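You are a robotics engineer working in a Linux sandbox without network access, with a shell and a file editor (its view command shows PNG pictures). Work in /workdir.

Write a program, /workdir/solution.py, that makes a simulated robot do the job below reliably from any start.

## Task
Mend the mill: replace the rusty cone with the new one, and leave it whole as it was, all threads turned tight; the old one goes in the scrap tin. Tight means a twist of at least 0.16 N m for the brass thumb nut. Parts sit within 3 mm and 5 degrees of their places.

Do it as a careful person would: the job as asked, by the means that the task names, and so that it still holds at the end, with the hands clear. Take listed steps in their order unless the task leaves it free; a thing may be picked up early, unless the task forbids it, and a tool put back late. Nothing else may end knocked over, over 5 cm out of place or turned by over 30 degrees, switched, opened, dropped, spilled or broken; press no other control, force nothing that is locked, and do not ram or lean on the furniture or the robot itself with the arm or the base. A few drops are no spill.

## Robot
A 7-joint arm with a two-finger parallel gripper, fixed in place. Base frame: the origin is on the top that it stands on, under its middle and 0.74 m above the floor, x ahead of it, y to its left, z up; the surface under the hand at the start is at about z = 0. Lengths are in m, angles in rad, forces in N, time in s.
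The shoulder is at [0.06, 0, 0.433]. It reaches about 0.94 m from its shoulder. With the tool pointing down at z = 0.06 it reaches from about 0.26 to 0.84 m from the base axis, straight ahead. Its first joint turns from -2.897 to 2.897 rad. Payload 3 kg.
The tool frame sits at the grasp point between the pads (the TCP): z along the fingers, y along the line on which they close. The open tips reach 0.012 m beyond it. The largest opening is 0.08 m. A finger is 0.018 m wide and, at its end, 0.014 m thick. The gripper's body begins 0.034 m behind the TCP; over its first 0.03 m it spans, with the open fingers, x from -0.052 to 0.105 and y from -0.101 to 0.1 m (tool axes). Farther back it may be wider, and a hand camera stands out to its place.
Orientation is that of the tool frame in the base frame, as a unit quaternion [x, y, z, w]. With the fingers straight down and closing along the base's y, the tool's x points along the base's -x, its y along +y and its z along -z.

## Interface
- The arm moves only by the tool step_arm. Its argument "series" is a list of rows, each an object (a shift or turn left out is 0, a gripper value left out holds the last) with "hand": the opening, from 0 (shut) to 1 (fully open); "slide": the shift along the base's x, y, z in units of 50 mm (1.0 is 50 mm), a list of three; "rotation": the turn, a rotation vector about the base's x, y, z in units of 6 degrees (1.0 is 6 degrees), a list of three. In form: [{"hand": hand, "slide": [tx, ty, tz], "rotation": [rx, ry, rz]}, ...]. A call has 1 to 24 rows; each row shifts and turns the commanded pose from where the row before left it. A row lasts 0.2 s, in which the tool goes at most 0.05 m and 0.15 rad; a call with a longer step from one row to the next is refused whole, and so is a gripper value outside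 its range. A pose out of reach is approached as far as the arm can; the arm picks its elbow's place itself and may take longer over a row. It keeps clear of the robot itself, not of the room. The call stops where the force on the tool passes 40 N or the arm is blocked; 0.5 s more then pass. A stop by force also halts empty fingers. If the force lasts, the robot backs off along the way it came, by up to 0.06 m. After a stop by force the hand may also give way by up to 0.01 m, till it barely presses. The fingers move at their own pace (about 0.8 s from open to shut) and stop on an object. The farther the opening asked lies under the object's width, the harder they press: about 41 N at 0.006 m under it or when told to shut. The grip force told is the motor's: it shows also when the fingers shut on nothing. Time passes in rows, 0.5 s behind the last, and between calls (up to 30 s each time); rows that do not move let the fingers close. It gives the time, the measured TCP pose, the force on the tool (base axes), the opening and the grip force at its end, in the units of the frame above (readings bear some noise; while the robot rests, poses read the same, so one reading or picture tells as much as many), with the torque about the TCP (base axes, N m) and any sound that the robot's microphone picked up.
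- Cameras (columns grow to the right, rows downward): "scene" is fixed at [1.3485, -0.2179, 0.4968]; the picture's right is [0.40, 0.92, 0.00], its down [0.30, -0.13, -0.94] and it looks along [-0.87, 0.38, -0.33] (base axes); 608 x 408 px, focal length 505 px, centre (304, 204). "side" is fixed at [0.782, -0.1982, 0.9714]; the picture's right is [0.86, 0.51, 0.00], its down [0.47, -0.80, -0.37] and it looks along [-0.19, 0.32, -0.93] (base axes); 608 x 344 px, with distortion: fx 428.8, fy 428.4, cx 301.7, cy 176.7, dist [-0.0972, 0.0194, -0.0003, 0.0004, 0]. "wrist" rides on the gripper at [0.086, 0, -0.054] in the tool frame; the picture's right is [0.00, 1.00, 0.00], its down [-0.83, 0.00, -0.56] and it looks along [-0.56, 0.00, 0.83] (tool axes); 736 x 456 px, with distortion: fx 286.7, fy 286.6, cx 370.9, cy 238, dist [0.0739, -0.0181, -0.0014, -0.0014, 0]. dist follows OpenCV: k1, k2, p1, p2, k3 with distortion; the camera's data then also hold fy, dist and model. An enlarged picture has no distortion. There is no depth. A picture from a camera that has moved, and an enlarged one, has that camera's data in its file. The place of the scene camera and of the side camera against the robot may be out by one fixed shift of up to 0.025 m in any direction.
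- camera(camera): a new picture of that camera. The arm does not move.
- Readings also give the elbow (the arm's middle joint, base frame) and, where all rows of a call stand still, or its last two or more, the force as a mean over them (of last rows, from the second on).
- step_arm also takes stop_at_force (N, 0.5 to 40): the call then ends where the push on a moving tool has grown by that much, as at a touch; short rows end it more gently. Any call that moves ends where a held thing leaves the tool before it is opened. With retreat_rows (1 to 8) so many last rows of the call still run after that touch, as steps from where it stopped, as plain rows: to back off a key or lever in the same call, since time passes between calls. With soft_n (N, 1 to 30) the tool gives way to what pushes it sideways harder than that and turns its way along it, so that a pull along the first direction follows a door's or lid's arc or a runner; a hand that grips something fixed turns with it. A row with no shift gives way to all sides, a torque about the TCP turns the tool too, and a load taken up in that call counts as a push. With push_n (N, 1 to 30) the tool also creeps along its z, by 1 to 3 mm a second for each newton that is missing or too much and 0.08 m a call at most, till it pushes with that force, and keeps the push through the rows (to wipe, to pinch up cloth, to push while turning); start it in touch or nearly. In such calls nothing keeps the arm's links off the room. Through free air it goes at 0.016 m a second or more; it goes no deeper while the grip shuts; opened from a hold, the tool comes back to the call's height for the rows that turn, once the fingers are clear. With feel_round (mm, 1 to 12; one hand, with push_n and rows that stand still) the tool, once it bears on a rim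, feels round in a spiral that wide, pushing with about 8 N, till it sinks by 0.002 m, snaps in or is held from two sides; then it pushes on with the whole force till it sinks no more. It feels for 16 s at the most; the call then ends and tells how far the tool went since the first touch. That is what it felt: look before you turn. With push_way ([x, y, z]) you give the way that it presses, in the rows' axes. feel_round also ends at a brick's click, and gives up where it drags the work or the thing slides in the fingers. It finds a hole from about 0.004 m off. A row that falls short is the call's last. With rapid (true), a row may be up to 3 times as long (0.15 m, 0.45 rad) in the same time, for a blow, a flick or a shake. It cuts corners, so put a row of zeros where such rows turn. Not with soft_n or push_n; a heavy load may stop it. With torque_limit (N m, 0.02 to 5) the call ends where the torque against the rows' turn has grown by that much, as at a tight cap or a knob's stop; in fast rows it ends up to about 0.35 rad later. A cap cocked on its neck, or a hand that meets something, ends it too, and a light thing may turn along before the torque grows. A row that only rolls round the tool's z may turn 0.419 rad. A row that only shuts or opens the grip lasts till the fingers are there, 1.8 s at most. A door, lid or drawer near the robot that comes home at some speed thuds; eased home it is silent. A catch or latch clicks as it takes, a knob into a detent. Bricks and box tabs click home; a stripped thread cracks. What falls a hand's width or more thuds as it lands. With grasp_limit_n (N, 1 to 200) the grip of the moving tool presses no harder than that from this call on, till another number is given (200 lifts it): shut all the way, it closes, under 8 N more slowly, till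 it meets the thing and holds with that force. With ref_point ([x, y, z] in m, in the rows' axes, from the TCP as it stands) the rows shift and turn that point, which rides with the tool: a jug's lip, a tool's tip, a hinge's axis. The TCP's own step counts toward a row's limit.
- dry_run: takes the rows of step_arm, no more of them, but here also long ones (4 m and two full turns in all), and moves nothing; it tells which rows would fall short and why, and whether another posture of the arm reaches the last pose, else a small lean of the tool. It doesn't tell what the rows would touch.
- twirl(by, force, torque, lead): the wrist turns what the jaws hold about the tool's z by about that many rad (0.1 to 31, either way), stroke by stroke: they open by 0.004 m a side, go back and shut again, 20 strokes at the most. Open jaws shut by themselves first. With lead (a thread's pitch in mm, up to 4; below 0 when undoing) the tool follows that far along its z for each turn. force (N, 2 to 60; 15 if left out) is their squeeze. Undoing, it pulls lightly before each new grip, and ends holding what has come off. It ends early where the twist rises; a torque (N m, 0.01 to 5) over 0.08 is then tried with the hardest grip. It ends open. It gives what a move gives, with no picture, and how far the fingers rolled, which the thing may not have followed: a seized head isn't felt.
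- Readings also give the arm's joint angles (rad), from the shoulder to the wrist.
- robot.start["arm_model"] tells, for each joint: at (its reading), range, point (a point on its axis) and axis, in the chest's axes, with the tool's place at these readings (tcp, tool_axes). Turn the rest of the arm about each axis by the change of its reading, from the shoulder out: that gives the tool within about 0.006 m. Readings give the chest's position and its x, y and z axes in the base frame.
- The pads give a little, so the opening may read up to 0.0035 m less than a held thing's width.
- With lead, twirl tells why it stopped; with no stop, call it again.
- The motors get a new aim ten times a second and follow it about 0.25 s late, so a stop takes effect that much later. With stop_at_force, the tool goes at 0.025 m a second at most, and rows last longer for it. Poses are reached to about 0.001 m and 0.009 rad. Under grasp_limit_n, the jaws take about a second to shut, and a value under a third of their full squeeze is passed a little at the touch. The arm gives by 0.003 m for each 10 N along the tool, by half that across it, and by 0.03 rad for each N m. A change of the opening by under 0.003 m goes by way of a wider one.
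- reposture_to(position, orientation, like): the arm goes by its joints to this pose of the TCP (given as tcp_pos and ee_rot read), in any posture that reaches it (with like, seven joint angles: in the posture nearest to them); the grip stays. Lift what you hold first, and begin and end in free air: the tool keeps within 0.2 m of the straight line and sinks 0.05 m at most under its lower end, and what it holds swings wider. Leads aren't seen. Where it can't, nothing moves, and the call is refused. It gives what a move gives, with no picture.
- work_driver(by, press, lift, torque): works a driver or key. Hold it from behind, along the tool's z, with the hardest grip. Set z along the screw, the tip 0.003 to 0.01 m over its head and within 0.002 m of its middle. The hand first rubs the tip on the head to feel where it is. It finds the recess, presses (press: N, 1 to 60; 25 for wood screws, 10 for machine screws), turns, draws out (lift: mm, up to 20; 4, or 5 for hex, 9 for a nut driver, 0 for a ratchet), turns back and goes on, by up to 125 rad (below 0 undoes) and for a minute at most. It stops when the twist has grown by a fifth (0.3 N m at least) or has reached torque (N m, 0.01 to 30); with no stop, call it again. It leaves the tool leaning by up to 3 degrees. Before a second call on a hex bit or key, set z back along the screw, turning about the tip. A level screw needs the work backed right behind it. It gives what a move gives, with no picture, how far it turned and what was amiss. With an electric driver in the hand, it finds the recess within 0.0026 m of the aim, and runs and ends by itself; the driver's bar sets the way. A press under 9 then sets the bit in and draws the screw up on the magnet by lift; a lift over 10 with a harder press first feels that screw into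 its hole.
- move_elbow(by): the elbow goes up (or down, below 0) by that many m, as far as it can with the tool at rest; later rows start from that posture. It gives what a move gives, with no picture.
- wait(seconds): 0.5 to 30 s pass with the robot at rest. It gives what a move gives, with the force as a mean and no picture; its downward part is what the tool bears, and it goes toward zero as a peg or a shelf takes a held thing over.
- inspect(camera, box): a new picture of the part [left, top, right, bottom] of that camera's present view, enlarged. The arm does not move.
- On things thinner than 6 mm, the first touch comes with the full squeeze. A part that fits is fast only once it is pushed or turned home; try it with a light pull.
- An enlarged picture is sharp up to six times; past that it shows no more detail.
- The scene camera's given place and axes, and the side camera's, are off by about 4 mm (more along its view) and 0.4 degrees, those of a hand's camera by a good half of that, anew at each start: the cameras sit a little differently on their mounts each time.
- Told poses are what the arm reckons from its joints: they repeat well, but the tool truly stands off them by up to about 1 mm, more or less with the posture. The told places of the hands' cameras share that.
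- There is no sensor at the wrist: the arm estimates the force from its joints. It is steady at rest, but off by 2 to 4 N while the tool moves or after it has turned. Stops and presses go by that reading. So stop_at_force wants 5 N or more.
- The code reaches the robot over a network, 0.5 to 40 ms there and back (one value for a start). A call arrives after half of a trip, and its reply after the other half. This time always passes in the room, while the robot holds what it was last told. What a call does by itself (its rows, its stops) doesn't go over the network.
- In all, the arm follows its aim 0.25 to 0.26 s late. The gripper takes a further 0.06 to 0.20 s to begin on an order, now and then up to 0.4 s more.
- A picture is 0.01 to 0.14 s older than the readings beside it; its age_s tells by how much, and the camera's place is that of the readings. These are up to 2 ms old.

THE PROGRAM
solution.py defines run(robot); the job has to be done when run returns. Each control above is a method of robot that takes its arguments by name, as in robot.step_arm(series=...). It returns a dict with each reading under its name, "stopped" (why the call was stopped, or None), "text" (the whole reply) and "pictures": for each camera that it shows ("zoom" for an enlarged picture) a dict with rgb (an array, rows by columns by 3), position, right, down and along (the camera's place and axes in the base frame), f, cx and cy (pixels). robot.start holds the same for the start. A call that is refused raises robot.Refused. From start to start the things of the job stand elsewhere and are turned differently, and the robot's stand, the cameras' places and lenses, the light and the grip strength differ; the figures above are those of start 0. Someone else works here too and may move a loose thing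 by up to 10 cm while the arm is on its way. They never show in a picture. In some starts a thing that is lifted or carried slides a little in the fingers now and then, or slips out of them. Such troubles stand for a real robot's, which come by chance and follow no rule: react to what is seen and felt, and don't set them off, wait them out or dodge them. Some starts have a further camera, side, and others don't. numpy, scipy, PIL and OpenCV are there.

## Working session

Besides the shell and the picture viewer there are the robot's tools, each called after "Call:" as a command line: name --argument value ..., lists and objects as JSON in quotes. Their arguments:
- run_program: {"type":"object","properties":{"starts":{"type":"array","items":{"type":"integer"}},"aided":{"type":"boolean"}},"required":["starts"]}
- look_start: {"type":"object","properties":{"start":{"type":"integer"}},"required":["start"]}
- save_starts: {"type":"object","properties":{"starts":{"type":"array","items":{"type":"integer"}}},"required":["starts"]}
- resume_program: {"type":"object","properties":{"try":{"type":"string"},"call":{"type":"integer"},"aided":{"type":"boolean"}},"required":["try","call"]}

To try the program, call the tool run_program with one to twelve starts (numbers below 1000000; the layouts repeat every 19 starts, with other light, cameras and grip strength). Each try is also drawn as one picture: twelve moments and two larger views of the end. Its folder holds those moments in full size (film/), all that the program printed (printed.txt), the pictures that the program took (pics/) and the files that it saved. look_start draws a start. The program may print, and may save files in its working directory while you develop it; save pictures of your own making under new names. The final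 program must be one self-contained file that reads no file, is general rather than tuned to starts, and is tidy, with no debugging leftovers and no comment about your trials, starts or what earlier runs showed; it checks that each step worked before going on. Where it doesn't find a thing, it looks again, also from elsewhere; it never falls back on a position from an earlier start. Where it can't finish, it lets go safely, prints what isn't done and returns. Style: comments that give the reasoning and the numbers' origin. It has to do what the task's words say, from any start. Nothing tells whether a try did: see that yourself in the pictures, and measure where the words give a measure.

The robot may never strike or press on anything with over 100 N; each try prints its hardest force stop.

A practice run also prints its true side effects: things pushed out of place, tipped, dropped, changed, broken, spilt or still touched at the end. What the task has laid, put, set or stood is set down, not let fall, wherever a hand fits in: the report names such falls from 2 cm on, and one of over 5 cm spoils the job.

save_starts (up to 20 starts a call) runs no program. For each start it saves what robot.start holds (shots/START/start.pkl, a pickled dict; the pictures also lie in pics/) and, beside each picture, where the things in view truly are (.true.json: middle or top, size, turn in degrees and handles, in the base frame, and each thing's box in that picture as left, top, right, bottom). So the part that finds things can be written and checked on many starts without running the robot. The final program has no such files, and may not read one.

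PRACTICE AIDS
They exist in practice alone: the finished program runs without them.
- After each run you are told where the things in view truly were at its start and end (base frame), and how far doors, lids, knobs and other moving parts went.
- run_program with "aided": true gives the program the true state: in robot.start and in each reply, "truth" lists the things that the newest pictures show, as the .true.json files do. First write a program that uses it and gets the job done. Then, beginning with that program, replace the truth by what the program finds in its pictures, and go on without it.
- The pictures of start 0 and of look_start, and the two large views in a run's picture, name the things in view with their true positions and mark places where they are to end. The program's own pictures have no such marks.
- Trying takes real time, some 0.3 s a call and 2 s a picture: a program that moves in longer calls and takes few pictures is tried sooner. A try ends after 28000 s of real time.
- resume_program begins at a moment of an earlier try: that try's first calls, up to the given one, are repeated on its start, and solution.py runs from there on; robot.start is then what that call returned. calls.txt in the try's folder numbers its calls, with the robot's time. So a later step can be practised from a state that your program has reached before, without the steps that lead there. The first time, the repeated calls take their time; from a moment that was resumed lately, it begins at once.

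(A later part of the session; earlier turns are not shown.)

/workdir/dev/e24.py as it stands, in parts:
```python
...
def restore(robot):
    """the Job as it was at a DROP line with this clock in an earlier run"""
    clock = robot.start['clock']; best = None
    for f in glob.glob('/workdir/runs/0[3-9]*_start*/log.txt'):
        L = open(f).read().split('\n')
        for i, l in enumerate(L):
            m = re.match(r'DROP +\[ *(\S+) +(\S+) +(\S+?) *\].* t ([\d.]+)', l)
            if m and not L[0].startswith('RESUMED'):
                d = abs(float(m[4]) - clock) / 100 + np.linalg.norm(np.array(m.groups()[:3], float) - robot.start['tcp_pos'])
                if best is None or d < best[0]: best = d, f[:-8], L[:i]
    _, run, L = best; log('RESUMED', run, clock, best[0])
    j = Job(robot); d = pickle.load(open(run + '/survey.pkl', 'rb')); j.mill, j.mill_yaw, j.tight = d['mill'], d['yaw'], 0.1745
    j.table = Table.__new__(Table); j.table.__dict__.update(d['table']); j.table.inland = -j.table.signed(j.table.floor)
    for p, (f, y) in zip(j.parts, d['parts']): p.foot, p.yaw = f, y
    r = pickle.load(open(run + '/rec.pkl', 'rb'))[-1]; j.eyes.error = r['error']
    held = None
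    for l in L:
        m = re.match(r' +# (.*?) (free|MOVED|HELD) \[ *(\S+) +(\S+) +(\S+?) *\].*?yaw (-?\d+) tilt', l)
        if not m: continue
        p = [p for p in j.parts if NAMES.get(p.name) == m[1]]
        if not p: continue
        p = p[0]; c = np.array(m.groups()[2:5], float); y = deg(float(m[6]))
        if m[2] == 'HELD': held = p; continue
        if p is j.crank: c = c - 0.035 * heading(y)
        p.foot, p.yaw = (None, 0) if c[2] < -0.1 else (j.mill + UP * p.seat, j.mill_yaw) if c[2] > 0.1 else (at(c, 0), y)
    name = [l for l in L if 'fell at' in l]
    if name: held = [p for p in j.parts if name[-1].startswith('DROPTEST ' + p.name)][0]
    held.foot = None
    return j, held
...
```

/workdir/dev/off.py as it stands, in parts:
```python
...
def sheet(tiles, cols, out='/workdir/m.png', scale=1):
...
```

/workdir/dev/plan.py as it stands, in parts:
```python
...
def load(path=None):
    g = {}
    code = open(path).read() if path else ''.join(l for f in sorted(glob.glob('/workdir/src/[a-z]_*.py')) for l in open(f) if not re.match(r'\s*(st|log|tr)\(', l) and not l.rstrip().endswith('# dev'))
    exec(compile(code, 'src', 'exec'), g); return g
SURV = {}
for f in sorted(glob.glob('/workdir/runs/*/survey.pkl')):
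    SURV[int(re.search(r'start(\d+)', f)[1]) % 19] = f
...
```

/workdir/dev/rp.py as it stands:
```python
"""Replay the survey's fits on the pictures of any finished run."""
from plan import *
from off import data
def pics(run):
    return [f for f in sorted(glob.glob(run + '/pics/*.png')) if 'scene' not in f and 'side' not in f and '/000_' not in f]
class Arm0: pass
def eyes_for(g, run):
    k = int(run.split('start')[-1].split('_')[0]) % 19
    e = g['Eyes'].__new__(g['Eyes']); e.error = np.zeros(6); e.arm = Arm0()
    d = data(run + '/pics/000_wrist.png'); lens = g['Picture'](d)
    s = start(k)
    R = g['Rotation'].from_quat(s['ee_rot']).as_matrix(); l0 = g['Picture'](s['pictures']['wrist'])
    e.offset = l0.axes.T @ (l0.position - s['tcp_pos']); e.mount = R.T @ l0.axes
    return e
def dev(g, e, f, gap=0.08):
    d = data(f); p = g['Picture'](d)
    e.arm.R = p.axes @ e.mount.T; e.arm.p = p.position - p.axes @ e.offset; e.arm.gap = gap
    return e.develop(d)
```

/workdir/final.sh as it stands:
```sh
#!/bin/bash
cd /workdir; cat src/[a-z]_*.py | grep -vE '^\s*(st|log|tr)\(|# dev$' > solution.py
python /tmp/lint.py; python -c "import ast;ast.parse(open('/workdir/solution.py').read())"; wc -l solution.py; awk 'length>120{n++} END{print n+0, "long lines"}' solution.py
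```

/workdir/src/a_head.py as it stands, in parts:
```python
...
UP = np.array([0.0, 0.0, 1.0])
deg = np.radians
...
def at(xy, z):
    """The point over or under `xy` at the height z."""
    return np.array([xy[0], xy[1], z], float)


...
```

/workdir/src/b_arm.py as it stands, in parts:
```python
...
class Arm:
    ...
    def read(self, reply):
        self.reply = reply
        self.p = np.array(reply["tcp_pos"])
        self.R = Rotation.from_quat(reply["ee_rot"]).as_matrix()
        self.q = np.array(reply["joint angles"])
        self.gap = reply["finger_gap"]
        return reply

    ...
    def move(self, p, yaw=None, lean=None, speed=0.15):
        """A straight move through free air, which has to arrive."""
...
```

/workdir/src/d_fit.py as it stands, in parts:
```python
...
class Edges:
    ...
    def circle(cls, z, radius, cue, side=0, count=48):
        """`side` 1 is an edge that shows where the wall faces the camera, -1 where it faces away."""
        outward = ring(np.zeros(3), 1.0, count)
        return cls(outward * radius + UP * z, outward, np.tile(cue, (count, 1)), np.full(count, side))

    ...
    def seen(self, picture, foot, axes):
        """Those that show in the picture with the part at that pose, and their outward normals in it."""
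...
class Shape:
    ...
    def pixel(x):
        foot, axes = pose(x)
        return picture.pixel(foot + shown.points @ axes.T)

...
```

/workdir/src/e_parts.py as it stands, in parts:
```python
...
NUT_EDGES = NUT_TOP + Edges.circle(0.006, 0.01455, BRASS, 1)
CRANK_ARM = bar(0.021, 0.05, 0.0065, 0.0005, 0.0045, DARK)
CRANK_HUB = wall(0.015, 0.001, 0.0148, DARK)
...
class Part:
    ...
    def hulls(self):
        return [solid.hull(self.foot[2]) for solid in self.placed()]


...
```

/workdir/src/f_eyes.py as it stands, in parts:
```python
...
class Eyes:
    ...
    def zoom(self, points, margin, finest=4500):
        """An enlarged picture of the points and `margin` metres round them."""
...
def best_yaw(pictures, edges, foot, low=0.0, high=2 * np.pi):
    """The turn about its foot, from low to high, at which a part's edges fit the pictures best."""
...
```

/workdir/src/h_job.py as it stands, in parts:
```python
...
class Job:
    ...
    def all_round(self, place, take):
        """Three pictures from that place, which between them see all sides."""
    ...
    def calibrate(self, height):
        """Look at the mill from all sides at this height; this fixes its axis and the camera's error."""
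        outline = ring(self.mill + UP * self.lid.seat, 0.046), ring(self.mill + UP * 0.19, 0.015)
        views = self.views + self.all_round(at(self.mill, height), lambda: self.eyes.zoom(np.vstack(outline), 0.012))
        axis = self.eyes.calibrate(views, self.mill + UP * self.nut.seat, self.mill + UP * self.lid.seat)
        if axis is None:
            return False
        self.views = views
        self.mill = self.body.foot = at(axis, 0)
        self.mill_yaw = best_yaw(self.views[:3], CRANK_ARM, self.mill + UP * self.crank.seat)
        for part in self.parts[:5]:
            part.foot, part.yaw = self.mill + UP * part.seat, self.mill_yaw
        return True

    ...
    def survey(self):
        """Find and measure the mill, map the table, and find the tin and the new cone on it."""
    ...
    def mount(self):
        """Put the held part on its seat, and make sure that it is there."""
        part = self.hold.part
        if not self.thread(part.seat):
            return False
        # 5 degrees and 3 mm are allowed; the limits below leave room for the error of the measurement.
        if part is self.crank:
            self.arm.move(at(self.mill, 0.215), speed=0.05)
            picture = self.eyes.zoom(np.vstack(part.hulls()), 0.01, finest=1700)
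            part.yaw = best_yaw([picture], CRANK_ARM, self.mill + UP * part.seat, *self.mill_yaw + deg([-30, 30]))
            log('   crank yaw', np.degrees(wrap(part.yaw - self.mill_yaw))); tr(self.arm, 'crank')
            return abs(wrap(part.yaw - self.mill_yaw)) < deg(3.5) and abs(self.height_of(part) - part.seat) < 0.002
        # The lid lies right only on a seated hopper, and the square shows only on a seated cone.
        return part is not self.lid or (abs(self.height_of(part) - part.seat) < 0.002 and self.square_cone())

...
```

```bash
cd /workdir && grep -v "best yaw" runs/088_start8002/log.txt | grep -v "locate\|parking_place" | cut -c1-190 | sed -n '/DROP/,$p' | head -130; grep -B8 -m1 DROP runs/088_start8002/log.txt | cut -c1-200
```

```text
DROP       [0.4389 0.5831 0.2454] yaw 104.0 F [1.4, -2.7, 0.1] gap 0.0 q [ 0.8  0.7  0.3  1.6 -0.2  0.9 -0.7] t 188.0 
   # mill crank free [0.37  0.554 0.014] yaw 14 tilt 90 t 189.3
   close look crank [0.5472 0.529  0.004 ] [0.43, 0.41, 0.41]
   close look crank [0.3824 0.5544 0.    ] [0.78, 0.61, 0.51]
   pose crank [0.3406 0.5285 0.0149] tilt 88
   TRUE mill crank [0.37, 0.554, 0.014] 14.0 90 [-0.003, 0.031]
   askew crank yaw, lean, last [103.7353  30.     -37.5   ] [0.4048 0.569  0.0155] [ 0.0087 -0.0719  0.0277]
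   STOP stopped in row 10: the held thing left the tool; the commanded pose is now the measured one | tcp [0.4056 0.5692 0.153 ] t 314.2 gap 0.0 in park g set_down travel move line send
   # mill crank HELD [-0.0955  0.0466  0.1056] yaw -68 tilt 90 t 314.2
DROP       [0.4056 0.5692 0.153 ] yaw 103.5 F [0.5, -0.9, -0.9] gap 0.0 q [ 1.   1.   0.2  1.2 -0.5  1.4 -0.5] t 314.2 stopped in row 10: the held thing left the tool; the command
   # mill crank free [0.353 0.588 0.014] yaw 36 tilt 90 t 315.3
   close look crank [0.3591 0.5947 0.    ] [0.76, 0.76, 0.53]
   pose crank [0.3137 0.585  0.0147] tilt 91
   TRUE mill crank [0.353, 0.588, 0.014] 36.0 90 [-0.003, 0.031]
   askew crank yaw, lean, last [124.1999 -30.      57.5   ] [0.3867 0.6056 0.0155] [-0.0003 -0.072   0.0248]
   # mill crank HELD [-0.0033  0.0371  0.0042] yaw -89 tilt 90 t 378.6
   STOP stopped in row 7: the held thing left the tool; the commanded pose is now the measured one | tcp [0.3745 0.5822 0.3797] t 380.6 gap 0.0 in park g set_down travel move line send
   # mill crank SLID [0.224  0.0218 0.3565] by [ 0.2273 -0.0153  0.3523] yaw -121 tilt 90 t 380.6 tcp [0.3745 0.5822 0.3797] gap 0.0
DROP       [0.3745 0.5822 0.3797] yaw 124.3 F [-0.4, 0.9, 1.1] gap 0.0 q [ 1.1  0.4 -0.1  1.7  0.1  1.1 -1.1] t 380.6 stopped in row 7: the held thing left the tool; the commande
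   # mill crank free [0.475 0.398 0.014] yaw 3 tilt 90 t 381.6
   close look crank [0.1868 0.6884 0.    ] [0.32, 0.26, 0.25]
   close look crank [0.2258 0.5325 0.    ] [0.42, 0.35]
   close look crank [0.5457 0.4781 0.    ] [0.43, 0.41, 0.41]
   close look crank [0.4825 0.3973 0.    ] [0.68, 0.68, 0.46]
   pose crank [0.441  0.3777 0.016 ] tilt 91
   TRUE mill crank [0.475, 0.398, 0.014] 3.0 90 [-0.003, 0.031]
   askew crank yaw, lean, last [ 93.2108  37.5    -37.5   ] [0.5114 0.4057 0.0155] [ 0.0066 -0.0719  0.027 ]
   # mill crank HELD [0.0034 0.0371 0.0048] yaw -90 tilt 90 t 551.8
   # mill crank SLID [0.0035 0.0375 0.0054] by [0.0001 0.0004 0.0006] yaw -88 tilt 52 t 553.9 tcp [0.5113 0.4057 0.283 ] gap 0.0231
   # mill crank SLID [0.0038 0.0371 0.0052] by [ 0.0003 -0.0005 -0.0002] yaw -87 tilt 15 t 557.9 tcp [0.3601 0.2982 0.2833] gap 0.0231
   # mill crank free [0.331 0.275 0.019] yaw 36 tilt 0 t 569.9
set_down    -> True t 569.9 real 622
rescue crank   -> True t 572.2 real 623
  check crank moved [-0.9  1.7] err [-0.5  0.8] yaw err -0.1 share 0.64
  check crank moved [ 0.1 -0.6] err [-0.4  0.2] yaw err -0.7 share 0.90
pick crank  -> True t 590.6 real 635
   # mill crank HELD [-0.0344  0.0003 -0.005 ] yaw 0 tilt 0 t 595.2
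   STOP stopped in row 13: the held thing left the tool; the commanded pose is now the measured one | tcp [0.4385 0.5832 0.2446] t 599.1 gap 0.0 in park g set_down travel move line send
   # mill crank SLID [-0.0351 -0.1247  0.2259] by [-0.0008 -0.125   0.2309] yaw 143 tilt 0 t 599.1 tcp [0.4385 0.5832 0.2446] gap 0.0
   # scrap MOVED [0.61  0.506 0.004] by [ 0.003 -0.01   0.   ] yaw 27 tilt 0 t 599.1 tcp [0.4385 0.5832 0.2446] gap 0.0
   # scrap tin MOVED [0.61  0.506 0.015] by [ 0.003 -0.01   0.   ] yaw 27 tilt 0 t 599.1 tcp [0.4385 0.5832 0.2446] gap 0.0
DROP       [0.4385 0.5832 0.2446] yaw 95.4 F [0.6, -1.6, 0.9] gap 0.0 q [ 0.7  0.7  0.3  1.6 -0.3  0.9 -0.5] t 599.1 stopped in row 13: the held thing left the tool; the command
   # mill crank free [0.56  0.63  0.019] yaw -122 tilt 0 t 600.2
   close look crank [0.5563 0.6228 0.    ] [0.77, 0.77, 0.32]
   pose crank [ 0.5785  0.6589 -0.0016] tilt 2
   TRUE mill crank [0.56, 0.63, 0.019] -122.0 0 [0.0, 0.038]
pick crank  -> False t 633.9 real 681
   askew crank yaw, lean, last [147.8146   0.       0.    ] [0.5403 0.5979 0.0224] [-0.0002  0.072   0.0244]
   # mill crank HELD [ 0.0001 -0.0374  0.0027] yaw 90 tilt 0 t 664.8
   # mill crank free [0.45  0.253 0.019] yaw -122 tilt 0 t 680.3
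set_down    -> True t 680.3 real 723
rescue crank   -> True t 682.6 real 724
  check crank moved [-0.1 -1. ] err [-0.4 -0.9] yaw err 0.2 share 0.69
  check crank moved [0.2 0.5] err [-0.1 -0.4] yaw err 0.1 share 0.69
pick crank  -> True t 700.6 real 740
   # mill crank HELD [ 0.0348  0.0003 -0.0056] yaw -180 tilt 0 t 705.4
   # mill crank free [0.376 0.195 0.019] yaw -122 tilt 0 t 718.5
set_down    -> True t 718.5 real 761
pick lid  -> True t 732.4 real 772
   # hopper lid HELD [-0.0013  0.      0.0114] yaw -0 tilt 1 t 736.0
   # hopper lid free [0.439 0.613 0.012] yaw 44 tilt 0 t 750.1
set_down    -> True t 750.1 real 803
pick hopper  -> True t 765.9 real 814
   # brass hopper HELD [-0.0148  0.0414  0.0183] yaw 2 tilt 0 t 768.9
   # brass hopper free [0.378 0.523 0.024] yaw 16 tilt 0 t 782.8
set_down    -> True t 782.8 real 832
tin_place  -> (array([0.6087, 0.5155, 0.004 ]), np.float64(3.3538634812954595)) t 782.8 real 832
tin_place  -> (array([0.6087, 0.5155, 0.004 ]), np.float64(0.6538634812954598)) t 782.8 real 832
tin_place  -> (array([0.6087, 0.5155, 0.004 ]), np.float64(0.35386348129545975)) t 782.8 real 833
pick rusty cone  -> True t 797.4 real 843
tin_place  -> (array([0.6087, 0.5155, 0.004 ]), np.float64(3.3538634812954595)) t 797.4 real 843
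  check tin moved [  0.1 -11.4] err [-1.2 -1.9] yaw err -0.4 share 0.94
tin_place  -> (array([0.6088, 0.5041, 0.004 ]), np.float64(3.3426868559922824)) t 807.1 real 858
   # rusty cone HELD [0.0002 0.0002 0.0338] yaw 0 tilt 0 t 808.0
   # rusty cone free [0.608 0.504 0.049] yaw -168 tilt 0 t 821.7
set_down   -> True t 821.7 real 876
  check new cone moved [ 0.1 -0.9] err [ 0.4 -0. ] yaw err 0.0 share 1.00
  check new cone moved [ 0.  -0.2] err [ 0.5 -0.2] yaw err 0.0 share 1.00
pick new cone  -> True t 834.8 real 887
   # new cone HELD [-0.      0.0002  0.0296] yaw 35 tilt 0 t 838.1
lower      [0.3036 0.4034 0.158 ] yaw 194.1 F [0.4, 0.0, -2.3] gap 0.0185 q [ 1.   0.3  0.1  2.5 -0.1  0.3 -2.3] t 862.5 stopped in row 3: the force on the tool changed by as much a
   above seat 0.0000
   # new cone free [0.304 0.403 0.128] yaw -133 tilt 0 t 864.3
mount -> True t 864.3 real 927
  check hopper moved [-0.2 -0.4] err [0.3 0.1] yaw err 0.0 share 0.89
  check hopper moved [0.1 0.4] err [0.4 0.5] yaw err 0.0 share 0.89
pick hopper  -> True t 885.6 real 943
   # brass hopper HELD [-0.0151  0.042   0.0181] yaw 2 tilt 0 t 888.8
lower      [0.3347 0.3741 0.1402] yaw 44.1 F [0.1, -0.5, 0.6] gap 0.004 q [ 1.   0.7 -0.1  1.9  0.2  1.4  0. ] t 909.1 stopped in row 3: the force on the tool changed by as much a
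   above seat -0.0003
   # brass hopper free [0.304 0.403 0.117] yaw 45 tilt 0 t 911.0
mount -> True t 911.0 real 974
  check lid moved [0.5 0.8] err [0.6 0.7] yaw err 0.0 share 1.00
  check lid moved [-0.3 -0. ] err [0.3 0.7] yaw err 0.0 share 1.00
pick lid  -> True t 925.1 real 984
   # hopper lid HELD [-0.0006  0.0001  0.0119] yaw -0 tilt 0 t 928.5
lower      [0.3038 0.404  0.1574] yaw 43.9 F [-0.1, -0.5, 0.7] gap 0.0293 q [ 1.2  0.3 -0.1  2.5  0.1  0.3  0.2] t 944.1 stopped in row 4: the force on the tool changed by as much a
   above seat 0.0004
   # hopper lid free [0.304 0.404 0.146] yaw 44 tilt 0 t 946.2
top        [0.3042 0.4035 0.1696] yaw 133.8 F [0.1, -0.1, 0.5] gap 0.0224 q [ 0.9  0.3  0.1  2.5 -0.1  0.4 -1.2] t 958.5 stopped in row 3: the force on the tool changed by as much a
   above seat 0.0001 lid
square     [0.3043 0.4034 0.1714] yaw 134.0 F [0.6, 0.4, 0.1] gap 0.0131 q [ 0.9  0.3  0.1  2.5 -0.1  0.4 -1.2] t 961.3 
   TRUE new cone [0.304, 0.404, 0.128] -136.0 0 [0.083, 0.173]
mount -> True t 962.2 real 1032
  check crank moved [-0.5  0.2] err [-0.5 -0.6] yaw err 0.2 share 0.68
  check crank moved [ 0.  -0.2] err [-0.5 -0.8] yaw err 0.3 share 0.71
pick crank  -> True t 979.9 real 1045
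   # mill crank HELD [ 0.0335 -0.0001 -0.0056] yaw 179 tilt 0 t 983.4
   # mill crank SLID [ 0.0339  0.0002 -0.0027] by [0.0004 0.0003 0.0028] yaw 179 tilt 5 t 988.7 tcp [0.3233 0.3633 0.2454] gap 0.0291
lower      [0.3039 0.4039 0.1723] yaw 224.4 F [0.3, -0.3, 0.1] gap 0.0291 q [ 0.9  0.3  0.1  2.5 -0.1  0.4 -2.8] t 1003.8 stopped in row 4: the force on the tool changed by as much a
   above seat 0.0013
   # new cone MOVED [0.304 0.403 0.128] by [0. 0. 0.] yaw -137 tilt 0 t 1004.5 tcp [0.3039 0.4038 0.173 ] gap 0.0291
   # mill crank SLID [ 0.0342  0.001  -0.0041] by [ 0.0003  0.0008 -0.0014] yaw 180 tilt 1 t 1004.5 tcp [0.3039 0.4038 0.173 ] gap 0.0291
   # mill crank free [0.329 0.427 0.176] yaw 43 tilt 3 t 1005.4
   crank yaw -18.99999999999999
   TRUE mill crank [0.329, 0.427, 0.176] 43.0 3 [0.155, 0.197]
mount -> False t 1006.9 real 1078
pick crank  -> True t 1024.5 real 1092
   # mill crank HELD [-0.0331  0.0106 -0.005 ] yaw 18 tilt 3 t 1026.8
   # mill crank SLID [-0.0323  0.009  -0.0065] by [ 0.0008 -0.0015 -0.0015] yaw 16 tilt 1 t 1040.0 tcp [0.4386 0.5531 0.0134] gap 0.0289
   # mill crank free [0.464 0.575 0.019] yaw 41 tilt 0 t 1041.0
set_down    -> True t 1041.0 real 1119
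pick lid  -> True t 1054.2 real 1127
   # hopper lid HELD [-0.0001  0.      0.0112] yaw -0 tilt 0 t 1056.9
   # hopper lid free [0.469 0.478 0.012] yaw 74 tilt 0 t 1070.4
set_down    -> True t 1070.4 real 1152
  check lid moved [0.3 0.4] err [-0.5  0.7] yaw err 0.0 share 1.00
  check lid moved [-0.2  0.2] err [-0.7  0.9] yaw err 0.0 share 0.99
pick lid  -> True t 1083.2 real 1161
   # hopper lid HELD [ 0.0002 -0.0002  0.012 ] yaw 0 tilt 0 t 1086.6
set_down    -> True t 168.2 real 212
   best yaw crank [0.047 0.768]
pick crank  -> True t 182.4 real 221
   best yaw crank [0.034 1.292]
   best yaw crank [0.04  1.815]
parking_place   -> (array([0.4387, 0.5833, 0.    ]), np.float64(1.8151424220741026)) t 182.4 real 222
   # mill crank HELD [-0.0349  0.0008 -0.0039] yaw 1 tilt 3 t 184.9
   # mill crank SLID [0.0112 0.0371 0.2003] by [0.046  0.0363 0.2041] yaw -97 tilt 90 t 188.0 tcp [0.4389 0.5831 0.2454] gap 0.0
DROP       [0.4389 0.5831 0.2454] yaw 104.0 F [1.4, -2.7, 0.1] gap 0.0 q [ 0.8  0.7  0.3  1.6 -0.2  0.9 -0.7] t 188.0 
```

```bash
cd /workdir && grep -n "100[5-7]\.[0-9] s" runs/088_start8002/calls.txt; grep -h "crank yaw" runs/*/log.txt | grep -v askew | awk '{printf "%.0f\n",$3}' | sort -n | uniq -c | tr '\n' ';'; grep -l "crank yaw -\?[0-9][0-9]\.\|crank yaw -\?[4-9]\." runs/*/log.txt
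```

```text
512:512 1005.4 s step_arm
513:513 1006.9 s step_arm
514:514 1006.9 s inspect
515:515 1007.8 s step_arm
      1 -19;      1 -2;      3 -1;      4 -0;     23 0;     11 1;      1 2;      1 170;runs/045_start69/log.txt
runs/045_start71/log.txt
runs/045_start73/log.txt
runs/045_start75/log.txt
runs/045_start76/log.txt
runs/045_start87/log.txt
runs/049_start102/log.txt
runs/049_start106/log.txt
runs/049_start97/log.txt
runs/067_start5308/log.txt
runs/067_start7001/log.txt
runs/088_start8001/log.txt
runs/088_start8002/log.txt
runs/088_start8006/log.txt
```

```bash
cd /workdir && grep -H "   crank yaw" runs/*/log.txt | awk '{ if ($4>2.5||$4<-2.5) print }'; cd dev && python - <<'E'
from rp import *
g=load(); run='/workdir/runs/088_start8002'; R=pickle.load(open(run+'/rec.pkl','rb')); e=eyes_for(g,run); e.error=R[-1]['error']
S=pickle.load(open(run+'/survey.pkl','rb')); mill=S['mill']; UP=g['UP']
fs=[f for f in pics(run) if int(f.split('/')[-1][:3])>=514]; tiles=[]
import json
for f in fs:
    d=json.load(open(f.replace('.png','.json')))
    if abs(d['position'][2]-0.269)<0.004 and np.linalg.norm(np.array(d['position'][:2])-mill[:2])<0.09:
        p=dev(g,e,f,0.045); foot=mill+UP*0.157
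        y=g['best_yaw']([p],g['CRANK_ARM'],foot,*S['yaw']+np.radians([-30,30])); print(f,np.degrees(y-S['yaw']))
        im=np.nan_to_num(p.rgb).astype(np.uint8).copy()
        for yy,c in ((y,(255,0,255)),(np.radians(43),(0,255,0))):
            ax=g['turn'](UP*yy); sh,n=g['CRANK_ARM'].seen(p,foot,ax)
            for q in p.pixel(foot+sh.points@ax.T): cv2.circle(im,tuple(np.round(q).astype(int).tolist()),2,c,-1)
        tiles.append(im)
sheet(tiles[:2],2,scale=0.85)
E
```

```text
runs/043_start60/log.txt:   crank yaw 170.0
runs/088_start8002/log.txt:   crank yaw -18.99999999999999
/workdir/runs/088_start8002/pics/569_zoom.png -27.999999999999996
/workdir/runs/088_start8002/pics/678_zoom.png 4.4527765540489235e-14
```

View /workdir/m.png

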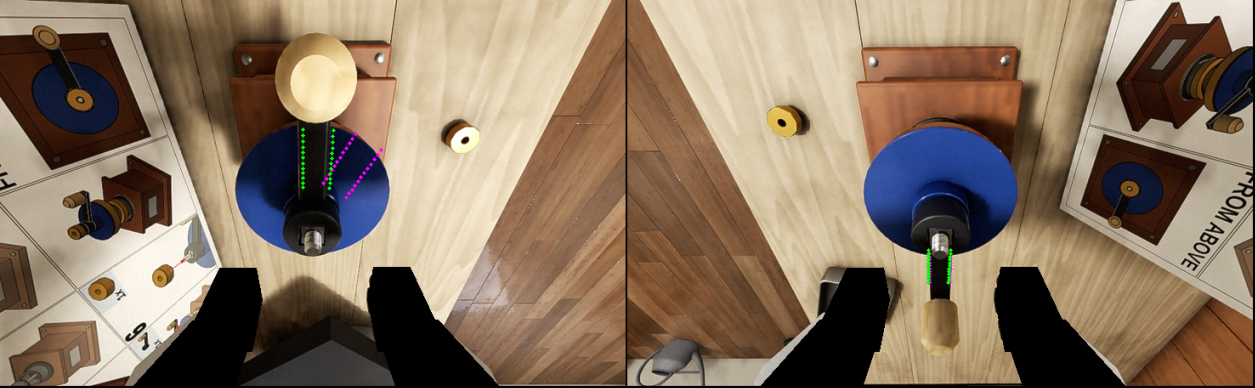

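```bash
cd /workdir && python - <<'E'
def sub(f,a,b):
    s=open(f).read(); assert s.count(a)==1,(f,a,s.count(a)); open(f,'w').write(s.replace(a,b))
sub('src/h_job.py','''            self.arm.move(at(self.mill, 0.215), speed=0.05)
            picture = self.eyes.zoom(np.vstack(part.hulls()), 0.01, finest=1700)
            part.yaw = best_yaw([picture], CRANK_ARM, self.mill + UP * part.seat, *self.mill_yaw + deg([-30, 30]))
''','''            # Its black arm hardly shows against the shaded lid, so look from all sides, with the tips over its knob.
            above, outline = at(self.mill, 0.22), np.vstack(part.hulls())
            self.arm.move(above, speed=0.05)
            pictures = self.all_round(above, lambda: self.eyes.zoom(outline, 0.01, finest=1700))
            part.yaw = best_yaw(pictures, CRANK_ARM, self.mill + UP * part.seat, *self.mill_yaw + deg([-30, 30]))
''')
E
grep -v "best yaw" runs/088_start8006/log.txt | grep -v "locate\|parking_place" | cut -c1-190 | sed -n '/DROP/,$p' | head -40; grep -c STOP runs/088_start800[16]/log.txt; grep STOP runs/088_start8001/log.txt | cut -c1-250
cd dev; python - <<'E'
# how well do three near views (the survey's, at 0.215) give the crank's turn, over many runs?
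from rp import *
import json
g=load(); UP=g['UP']; out=[]
for run in sorted(glob.glob('/workdir/runs/0[4-8]*/survey.pkl'))[-45:]:
    run=run.rsplit('/',1)[0]
    try: R=pickle.load(open(run+'/rec.pkl','rb'))
    except Exception: continue
    e=eyes_for(g,run); e.error=R[-1]['error']; S=pickle.load(open(run+'/survey.pkl','rb'))
    near=[f for f in pics(run)[10:30] if 'zoom' in f and abs(json.load(open(f.replace('.png','.json')))['position'][2]-0.269)<0.006][:3]
    if len(near)<3: continue
    ps=[dev(g,e,f,0.05) for f in near]; f=lambda P: round(float(np.degrees(g['best_yaw'](P,g['CRANK_ARM'],S['mill']+UP*0.157,*S['yaw']+np.radians([-30,30]))-S['yaw'])))
    out.append((f(ps),[f([p]) for p in ps]))
print(out)
E
```

```text
DROP       [0.1553 0.4967 0.2872] yaw 105.0 F [-1.1, -0.4, -0.9] gap 0.0 q [ 1.5  0.1 -0.1  2.4  0.   0.7 -0.5] t 323.4 stopped in row 14: the held thing left the tool; the command
   # new cone free [0.109 0.457 0.014] yaw -56 tilt 96 t 324.6
   close look new cone [0.1103 0.4593 0.    ] [0.67, 0.66, 0.35]
   pose new cone [0.147  0.4793 0.0183] tilt 97
   TRUE new cone [0.109, 0.457, 0.014] -56.0 96 [-0.016, 0.043]
   askew new cone yaw, lean, last [ 28.7605 -12.5     80.    ] [0.0932 0.4498 0.0155] [-0.0001  0.      0.0631]
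   # new cone HELD [-0.0163  0.0006  0.0063] yaw -84 tilt 96 t 369.8
   # new cone SLID [-0.0165  0.0003  0.0058] by [-0.0002 -0.0003 -0.0005] yaw -97 tilt 83 t 376.9 tcp [0.0847 0.4578 0.3808] gap 0.0182
   # new cone SLID [-0.0161  0.0002  0.0053] by [ 0.0004 -0.0001 -0.0005] yaw -134 tilt 3 t 385.7 tcp [0.3235 0.3128 0.3798] gap 0.0182
   STOP stopped in row 8: the held thing left the tool; the commanded pose is now the measured one | tcp [0.3223 0.3128 0.159 ] t 387.8 gap 0.0 in rescue park g set_down move line send
   # new cone SLID [-0.1429 -0.0739  0.0303] by [-0.1268 -0.0741  0.025 ] yaw -158 tilt 97 t 387.8 tcp [0.3223 0.3128 0.159 ] gap 0.0
DROP       [0.3223 0.3128 0.159 ] yaw -1.1 F [-0.4, -0.2, 3.6] gap 0.0 q [ 0.7  0.8 -0.2  1.8  0.7  1.8  0.2] t 387.8 stopped in row 8: the held thing left the tool; the commande
   # new cone free [0.315 0.239 0.013] yaw -159 tilt 97 t 389.0
   close look new cone [0.3148 0.24   0.    ] [0.68, 0.67, 0.39]
   pose new cone [0.299  0.2819 0.0189] tilt 98
   TRUE new cone [0.315, 0.239, 0.013] -159.0 97 [-0.01, 0.035]
   askew new cone yaw, lean, last [-69.4375  50.     -47.5   ] [0.3206 0.2244 0.0155] [-0.0047  0.      0.0614]
   # new cone HELD [0.0083 0.0004 0.0133] yaw -90 tilt 97 t 459.8
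   # new cone SLID [0.0079 0.0004 0.014 ] by [-0.0004  0.      0.0007] yaw -90 tilt 47 t 462.5 tcp [0.3633 0.2603 0.3799] gap 0.0182
   # new cone SLID [0.0077 0.0001 0.0149] by [-0.0002 -0.0003  0.0009] yaw -90 tilt 42 t 473.2 tcp [0.3844 0.3982 0.3799] gap 0.0182
   # new cone SLID [ 0.0074 -0.0003  0.0148] by [-0.0003 -0.0004 -0.0001] yaw -90 tilt 5 t 475.8 tcp [0.3848 0.3984 0.3805] gap 0.0182
   # new cone free [0.381 0.408 0.045] yaw 20 tilt 0 t 490.5
set_down    -> True t 490.5 real 564
rescue new cone   -> True t 492.8 real 565
  check new cone moved [-2.   5.2] err [-0.1 -0.4] yaw err 0.0 share 1.00
  check new cone moved [1.1 0.4] err [ 1. -0.] yaw err 0.0 share 1.00
pick new cone  -> True t 513.8 real 580
   # new cone HELD [-0.0007 -0.0002  0.03  ] yaw 168 tilt 0 t 517.2
lower      [0.2339 0.4028 0.1732] yaw 150.0 F [0.0, -0.5, -1.7] gap 0.0186 q [ 1.2  0.2 -0.   2.6  0.   0.3 -1.5] t 544.9 stopped in row 3: the force on the tool changed by as much a
   above seat 0.0152
feel       [0.2338 0.4022 0.1584] yaw 150.2 F [0.8, -0.2, -1.8] gap 0.0186 q [ 1.2  0.3 -0.   2.6  0.   0.3 -1.5] t 551.6 stopped in row 3: it sank and bears again, or is held from t
   above seat 0.0004
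lower      [0.2339 0.4021 0.1584] yaw 150.1 F [0.1, 0.3, -1.8] gap 0.0186 q [ 1.2  0.3 -0.   2.6  0.   0.3 -1.5] t 553.9 stopped in row 3: the force on the tool changed by as much a
   above seat 0.0004
   # new cone free [0.233 0.403 0.128] yaw -41 tilt 0 t 555.5
mount -> True t 555.5 real 631
  check hopper moved [-0.2  0.1] err [-0.5 -0.1] yaw err 0.0 share 0.94
  check hopper moved [-0.1 -0.1] err [-0.6 -0.2] yaw err 0.0 share 0.84
pick hopper  -> True t 576.4 real 646
   # brass hopper HELD [-0.015   0.0419  0.0181] yaw 1 tilt 0 t 579.6
runs/088_start8001/log.txt:0
runs/088_start8006/log.txt:2
[(-1, [-2, 0, 2]), (0, [0, -1, 0]), (0, [0, -2, 2]), (-1, [0, -2, -1]), (0, [0, 1, 1]), (1, [0, 1, 3]), (1, [1, 0, 5]), (0, [1, -1, 3]), (1, [1, 1, 1]), (-1, [-1, 0, 3]), (0, [0, -1, -4]), (-1, [0, -2, 2]), (-1, [-1, -2, 2]), (0, [1, 0, 0]), (1, [2, -2, 2]), (0, [0, 0, 2]), (0, [0, 0, 3]), (1, [1, -2, 4]), (0, [0, -1, 1]), (-1, [0, -2, 2]), (0, [-1, 0, 2]), (0, [0, -2, 3]), (0, [1, 0, 4]), (0, [-1, 1, 1]), (0, [0, 0, 1]), (1, [1, 0, 3]), (-1, [0, -2, -2]), (0, [0, 0, 4]), (1, [0, 1, 3]), (2, [3, -1, 3]), (0, [1, -2, 2]), (0, [1, -1, 1]), (0, [0, -1, 0]), (0, [1, -2, 4]), (-1, [-2, 0, 2]), (1, [1, 2, 3]), (1, [1, 1, 0]), (-1, [-1, -1, 2]), (1, [1, -1, 2]), (1, [0, 1, 4]), (0, [0, 0, 1]), (1, [2, 0, 4]), (0, [1, -1, 1]), (1, [1, 1, 5]), (-1, [0, -1, -2])]
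```

```bash
cd /workdir && rm -rf bak/src12 && cp -r src bak/src12 && ./final.sh && cp solution.py bak/final5.py
```

```text
unused top ['run']
unused methods []
unread attrs set()
unused local posed {'eye'}
UNDEFINED top angle
UNDEFINED top x
UNDEFINED top y
UNDEFINED top z
1849 solution.py
0 long lines
```

Call:
run_program --starts '[9001,9002,9003,9004,9005,9006,9007,9008,9009,9010,9011,9012]'

```text
start 9001: the program ran to its end; ended at 700 s after 402 calls; force stops 0; side effects: none; picture: runs/089_start9001/film.png
truly, at the start (base frame, m): new cone middle [0.386, 0.532, 0.045], turned 54.0 degrees; brass hopper middle [0.304, 0.403, 0.117], turned 45.0 degrees; hopper lid middle [0.304, 0.403, 0.146], turned 45.0 degrees; mill crank middle [0.329, 0.428, 0.176], turned 45.0 degrees; brass thumb nut middle [0.304, 0.403, 0.182], turned 45.0 degrees; scrap top [0.502, 0.625, 0.004], turned -63.0 degrees; poppy mill leaflet middle [0.094, 0.626, 0.133], turned 49.0 degrees
truly, at the end (base frame, m): new cone middle [0.304, 0.403, 0.128], turned 45.0 degrees; brass hopper middle [0.304, 0.403, 0.117], turned 46.0 degrees; hopper lid middle [0.304, 0.403, 0.146], turned 45.0 degrees; mill crank middle [0.328, 0.428, 0.176], turned 45.0 degrees; brass thumb nut middle [0.304, 0.403, 0.182], turned -134.0 degrees; rusty cone middle [0.501, 0.623, 0.049], turned -20.0 degrees; scrap top [0.502, 0.625, 0.004], turned -63.0 degrees; poppy mill leaflet middle [0.094, 0.626, 0.133], turned 49.0 degrees
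The mill is mended, its nut is tight, and the rusty cone is in the tin.

start 9002: the program ran to its end; ended at 700 s after 411 calls; force stops 0; side effects: none; picture: runs/089_start9002/film.png
truly, at the start (base frame, m): new cone middle [0.512, 0.266, 0.045], turned 125.0 degrees; brass hopper middle [0.375, 0.332, 0.117], turned 45.0 degrees; hopper lid middle [0.375, 0.332, 0.146], turned 45.0 degrees; mill crank middle [0.399, 0.357, 0.176], turned 45.0 degrees; brass thumb nut middle [0.375, 0.332, 0.182], turned 45.0 degrees; scrap top [0.547, 0.458, 0.004], turned -23.0 degrees; poppy mill leaflet middle [0.1, 0.448, 0.133], turned 29.0 degrees
truly, at the end (base frame, m): new cone middle [0.375, 0.333, 0.128], turned 135.0 degrees; brass hopper middle [0.375, 0.332, 0.117], turned 45.0 degrees; hopper lid middle [0.375, 0.332, 0.146], turned 45.0 degrees; mill crank middle [0.399, 0.358, 0.176], turned 45.0 degrees; brass thumb nut middle [0.375, 0.332, 0.182], turned -117.0 degrees; rusty cone middle [0.55, 0.457, 0.049], turned -151.0 degrees; scrap top [0.547, 0.458, 0.004], turned -23.0 degrees; poppy mill leaflet middle [0.1, 0.448, 0.133], turned 29.0 degrees; scrap tin middle [0.547, 0.458, 0.015], turned -23.0 degrees
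The mill is mended, its nut is tight, and the rusty cone is in the tin.

start 9003: the program ran to its end; ended at 757 s after 430 calls; force stops 0; side effects: none; picture: runs/089_start9003/film.png
truly, at the start (base frame, m): new cone middle [0.428, 0.548, 0.045], turned -124.0 degrees; brass hopper middle [0.375, 0.332, 0.117], turned 45.0 degrees; hopper lid middle [0.375, 0.332, 0.146], turned 45.0 degrees; mill crank middle [0.4, 0.357, 0.176], turned 45.0 degrees; brass thumb nut middle [0.375, 0.332, 0.182], turned 45.0 degrees; scrap top [0.551, 0.499, 0.004], turned -45.0 degrees; poppy mill leaflet middle [0.253, 0.628, 0.133], turned 56.0 degrees
truly, at the end (base frame, m): new cone middle [0.375, 0.332, 0.128], turned -45.0 degrees; brass hopper middle [0.374, 0.332, 0.117], turned 47.0 degrees; hopper lid middle [0.374, 0.332, 0.146], turned 45.0 degrees; mill crank middle [0.399, 0.357, 0.176], turned 45.0 degrees; brass thumb nut middle [0.375, 0.332, 0.182], turned 108.0 degrees; rusty cone middle [0.553, 0.499, 0.049], turned -148.0 degrees; scrap top [0.551, 0.499, 0.004], turned -45.0 degrees; poppy mill leaflet middle [0.253, 0.628, 0.133], turned 56.0 degrees; scrap tin middle [0.551, 0.499, 0.015], turned -45.0 degrees
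looking for the hopper
The mill is mended, its nut is tight, and the rusty cone is in the tin.

start 9004: the program ran to its end; ended at 725 s after 410 calls; force stops 0; side effects: none; picture: runs/089_start9004/film.png
truly, at the start (base frame, m): new cone middle [0.495, 0.493, 0.045], turned -76.0 degrees; brass hopper middle [0.339, 0.438, 0.117], turned 45.0 degrees; hopper lid middle [0.339, 0.438, 0.146], turned 45.0 degrees; mill crank middle [0.364, 0.463, 0.176], turned 45.0 degrees; brass thumb nut middle [0.339, 0.438, 0.182], turned 45.0 degrees; scrap top [0.521, 0.719, 0.004], turned 49.0 degrees
truly, at the end (base frame, m): new cone middle [0.339, 0.439, 0.128], turned -45.0 degrees; brass hopper middle [0.339, 0.438, 0.117], turned 46.0 degrees; hopper lid middle [0.339, 0.439, 0.146], turned 45.0 degrees; mill crank middle [0.364, 0.463, 0.176], turned 45.0 degrees; brass thumb nut middle [0.339, 0.438, 0.182], turned 106.0 degrees; rusty cone middle [0.508, 0.698, 0.049], turned -77.0 degrees; scrap top [0.521, 0.719, 0.004], turned 49.0 degrees; poppy mill leaflet middle [0.149, 0.593, 0.133], turned 44.0 degrees
The mill is mended, its nut is tight, and the rusty cone is in the tin.

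start 9005: the program ran to its end; ended at 720 s after 397 calls; force stops 0; side effects: none; picture: runs/089_start9005/film.png
truly, at the start (base frame, m): new cone middle [0.318, 0.576, 0.045], turned -136.0 degrees; brass hopper middle [0.269, 0.438, 0.117], turned 45.0 degrees; hopper lid middle [0.269, 0.438, 0.146], turned 45.0 degrees; mill crank middle [0.293, 0.463, 0.176], turned 45.0 degrees; brass thumb nut middle [0.269, 0.438, 0.182], turned 45.0 degrees; scrap top [0.48, 0.582, 0.004], turned 36.0 degrees
truly, at the end (base frame, m): new cone middle [0.269, 0.439, 0.128], turned -134.0 degrees; brass hopper middle [0.268, 0.438, 0.117], turned 46.0 degrees; hopper lid middle [0.269, 0.439, 0.146], turned 45.0 degrees; mill crank middle [0.293, 0.464, 0.176], turned 46.0 degrees; brass thumb nut middle [0.269, 0.438, 0.182], turned -136.0 degrees; rusty cone middle [0.482, 0.58, 0.049], turned -35.0 degrees; scrap top [0.48, 0.582, 0.004], turned 36.0 degrees; poppy mill leaflet middle [0.148, 0.626, 0.133], turned 52.0 degrees; scrap tin middle [0.48, 0.582, 0.015], turned 36.0 degrees
The mill is mended, its nut is tight, and the rusty cone is in the tin.

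start 9006: the program ran to its end; ended at 692 s after 398 calls; force stops 0; side effects: none; picture: runs/089_start9006/film.png
truly, at the start (base frame, m): new cone middle [0.715, 0.081, 0.045], turned -3.0 degrees; brass hopper middle [0.55, 0.12, 0.117], turned 0.0 degrees; hopper lid middle [0.55, 0.12, 0.146], turned 0.0 degrees; mill crank middle [0.585, 0.12, 0.176], turned 0.0 degrees; brass thumb nut middle [0.55, 0.12, 0.182], turned 0.0 degrees; scrap top [0.792, 0.193, 0.004], turned 0.0 degrees
truly, at the end (base frame, m): new cone middle [0.55, 0.12, 0.128], turned 0.0 degrees; brass hopper middle [0.549, 0.12, 0.117], turned 1.0 degrees; hopper lid middle [0.55, 0.12, 0.146], turned 0.0 degrees; mill crank middle [0.585, 0.121, 0.176], turned 0.0 degrees; brass thumb nut middle [0.55, 0.12, 0.182], turned -179.0 degrees; rusty cone middle [0.767, 0.186, 0.049], turned 95.0 degrees; scrap top [0.792, 0.193, 0.004], turned 0.0 degrees; poppy mill leaflet middle [0.635, 0.398, 0.133], turned 0.0 degrees; scrap tin middle [0.792, 0.193, 0.015], turned 0.0 degrees
The mill is mended, its nut is tight, and the rusty cone is in the tin.

start 9007: the program ran to its end; ended at 219 s after 129 calls; force stops 0; side effects: none; picture: runs/089_start9007/film.png
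truly, at the start (base frame, m): new cone middle [0.686, 0.104, 0.045], turned 143.0 degrees; brass hopper middle [0.5, 0.12, 0.117], turned 0.0 degrees; hopper lid middle [0.5, 0.12, 0.146], turned 0.0 degrees; mill crank middle [0.535, 0.12, 0.176], turned 0.0 degrees; brass thumb nut middle [0.5, 0.12, 0.182], turned 0.0 degrees; scrap top [0.748, 0.241, 0.004], turned 4.0 degrees; poppy mill leaflet middle [0.383, 0.38, 0.133], turned 8.0 degrees
truly, at the end (base frame, m): new cone middle [0.686, 0.104, 0.045], turned 143.0 degrees; brass hopper middle [0.5, 0.12, 0.117], turned 0.0 degrees; hopper lid middle [0.5, 0.12, 0.146], turned 0.0 degrees; mill crank middle [0.831, 0.088, 0.019], turned -29.0 degrees; brass thumb nut middle [0.755, 0.03, 0.008], turned -27.0 degrees; rusty cone middle [0.5, 0.12, 0.128], turned 0.0 degrees; scrap top [0.748, 0.241, 0.004], turned 4.0 degrees; poppy mill leaflet middle [0.383, 0.38, 0.133], turned 8.0 degrees; scrap tin middle [0.748, 0.241, 0.015], turned 4.0 degrees
Stopped: there is no room to set down the lid. Not done: taking off the nut, the crank, the lid and the hopper; putting the rusty cone in the tin; fitting the new cone, the hopper, the lid and the crank; screwing the nut on; tightening the nut.

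start 9008: the program ran to its end; ended at 705 s after 401 calls; force stops 0; side effects: none; picture: runs/089_start9008/film.png
truly, at the start (base frame, m): new cone middle [0.648, 0.04, 0.045], turned 80.0 degrees; brass hopper middle [0.5, 0.12, 0.117], turned 0.0 degrees; hopper lid middle [0.5, 0.12, 0.146], turned 0.0 degrees; mill crank middle [0.535, 0.12, 0.176], turned 0.0 degrees; brass thumb nut middle [0.5, 0.12, 0.182], turned 0.0 degrees; scrap top [0.711, 0.179, 0.004], turned 83.0 degrees
truly, at the end (base frame, m): new cone middle [0.5, 0.12, 0.128], turned 90.0 degrees; brass hopper middle [0.499, 0.119, 0.117], turned 2.0 degrees; hopper lid middle [0.5, 0.12, 0.146], turned 0.0 degrees; mill crank middle [0.535, 0.12, 0.176], turned 0.0 degrees; brass thumb nut middle [0.5, 0.12, 0.182], turned -179.0 degrees; rusty cone middle [0.71, 0.177, 0.049], turned -178.0 degrees; scrap top [0.711, 0.179, 0.004], turned 83.0 degrees; scrap tin middle [0.711, 0.179, 0.015], turned 83.0 degrees; poppy mill leaflet middle [0.496, 0.46, 0.133], turned 0.0 degrees
The mill is mended, its nut is tight, and the rusty cone is in the tin.

start 9009: the program ran to its end; ended at 713 s after 414 calls; force stops 0; side effects: none; picture: runs/089_start9009/film.png
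truly, at the start (base frame, m): new cone middle [0.415, 0.364, 0.045], turned -175.0 degrees; brass hopper middle [0.304, 0.403, 0.117], turned 45.0 degrees; hopper lid middle [0.304, 0.403, 0.146], turned 45.0 degrees; mill crank middle [0.329, 0.428, 0.176], turned 45.0 degrees; brass thumb nut middle [0.304, 0.403, 0.182], turned 45.0 degrees; scrap top [0.607, 0.516, 0.004], turned 21.0 degrees; poppy mill leaflet middle [0.055, 0.497, 0.133], turned 47.0 degrees
truly, at the end (base frame, m): new cone middle [0.304, 0.403, 0.128], turned -135.0 degrees; brass hopper middle [0.304, 0.402, 0.117], turned 46.0 degrees; hopper lid middle [0.304, 0.403, 0.146], turned 45.0 degrees; mill crank middle [0.329, 0.428, 0.176], turned 45.0 degrees; brass thumb nut middle [0.304, 0.403, 0.182], turned -135.0 degrees; rusty cone middle [0.606, 0.514, 0.049], turned -150.0 degrees; scrap top [0.607, 0.516, 0.004], turned 21.0 degrees; poppy mill leaflet middle [0.055, 0.497, 0.133], turned 47.0 degrees
The mill is mended, its nut is tight, and the rusty cone is in the tin.

start 9010: the program ran to its end; ended at 743 s after 432 calls; force stops 0; side effects: none; picture: runs/089_start9010/film.png
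truly, at the start (base frame, m): new cone middle [0.759, 0.1, 0.045], turned -29.0 degrees; brass hopper middle [0.55, 0.12, 0.117], turned 0.0 degrees; hopper lid middle [0.55, 0.12, 0.146], turned 0.0 degrees; mill crank middle [0.585, 0.12, 0.176], turned 0.0 degrees; brass thumb nut middle [0.55, 0.12, 0.182], turned 0.0 degrees; scrap top [0.804, -0.015, 0.004], turned -9.0 degrees; poppy mill leaflet middle [0.525, 0.379, 0.133], turned -13.0 degrees
truly, at the end (base frame, m): new cone middle [0.55, 0.12, 0.128], turned 1.0 degrees; brass hopper middle [0.55, 0.12, 0.117], turned 0.0 degrees; hopper lid middle [0.549, 0.12, 0.146], turned 0.0 degrees; mill crank middle [0.585, 0.12, 0.176], turned 1.0 degrees; brass thumb nut middle [0.55, 0.12, 0.182], turned -174.0 degrees; rusty cone middle [0.801, -0.016, 0.049], turned 96.0 degrees; scrap top [0.804, -0.015, 0.004], turned -9.0 degrees; poppy mill leaflet middle [0.525, 0.379, 0.133], turned -13.0 degrees; scrap tin middle [0.804, -0.015, 0.015], turned -9.0 degrees
looking for the tin
the rusty cone slipped out of the fingers
looking for the rusty cone
The mill is mended, its nut is tight, and the rusty cone is in the tin.

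start 9011: the program ran to its end; ended at 1775 s after 877 calls; force stops 0; side effects: none; picture: runs/089_start9011/film.png
truly, at the start (base frame, m): new cone middle [0.319, 0.415, 0.045], turned -80.0 degrees; brass hopper middle [0.198, 0.368, 0.117], turned 45.0 degrees; hopper lid middle [0.198, 0.368, 0.146], turned 45.0 degrees; mill crank middle [0.223, 0.393, 0.176], turned 45.0 degrees; brass thumb nut middle [0.198, 0.368, 0.182], turned 45.0 degrees; scrap top [0.399, 0.552, 0.004], turned -55.0 degrees
truly, at the end (base frame, m): new cone middle [0.198, 0.368, 0.128], turned -46.0 degrees; brass hopper middle [0.198, 0.367, 0.117], turned 46.0 degrees; hopper lid middle [0.199, 0.368, 0.146], turned 44.0 degrees; mill crank middle [0.223, 0.393, 0.176], turned 44.0 degrees; brass thumb nut middle [0.198, 0.368, 0.182], turned -137.0 degrees; rusty cone middle [0.459, 0.606, 0.049], turned -137.0 degrees; scrap top [0.459, 0.607, 0.004], turned -66.0 degrees; poppy mill leaflet middle [-0.061, 0.467, 0.133], turned 38.0 degrees
the crank slipped out of the fingers
looking for the crank
looking for the crank
looking for the crank
looking for the crank
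looking for the crank
looking for the crank
looking for the crank
the crank slipped out of the fingers
looking for the crank
looking for the tin
The mill is mended, its nut is tight, and the rusty cone is in the tin.

start 9012: the program ran to its end; ended at 706 s after 407 calls; force stops 1, the hardest at 40 N; side effects: none; picture: runs/089_start9012/film.png
truly, at the start (base frame, m): new cone middle [-0.01, -0.521, 0.045], turned -85.0 degrees; brass hopper middle [0.12, -0.35, 0.117], turned -90.0 degrees; hopper lid middle [0.12, -0.35, 0.146], turned -90.0 degrees; mill crank middle [0.12, -0.385, 0.176], turned -90.0 degrees; brass thumb nut middle [0.12, -0.35, 0.182], turned -90.0 degrees; scrap top [0.168, -0.705, 0.004], turned -59.0 degrees; poppy mill leaflet middle [0.466, -0.438, 0.133], turned -92.0 degrees
truly, at the end (base frame, m): new cone middle [0.12, -0.35, 0.128], turned -180.0 degrees; brass hopper middle [0.12, -0.35, 0.117], turned -89.0 degrees; hopper lid middle [0.12, -0.35, 0.146], turned -90.0 degrees; mill crank middle [0.12, -0.385, 0.176], turned -90.0 degrees; brass thumb nut middle [0.12, -0.35, 0.182], turned -30.0 degrees; rusty cone middle [0.166, -0.704, 0.049], turned -104.0 degrees; scrap top [0.168, -0.705, 0.004], turned -59.0 degrees; poppy mill leaflet middle [0.466, -0.438, 0.133], turned -92.0 degrees
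The mill is mended, its nut is tight, and the rusty cone is in the tin.
```

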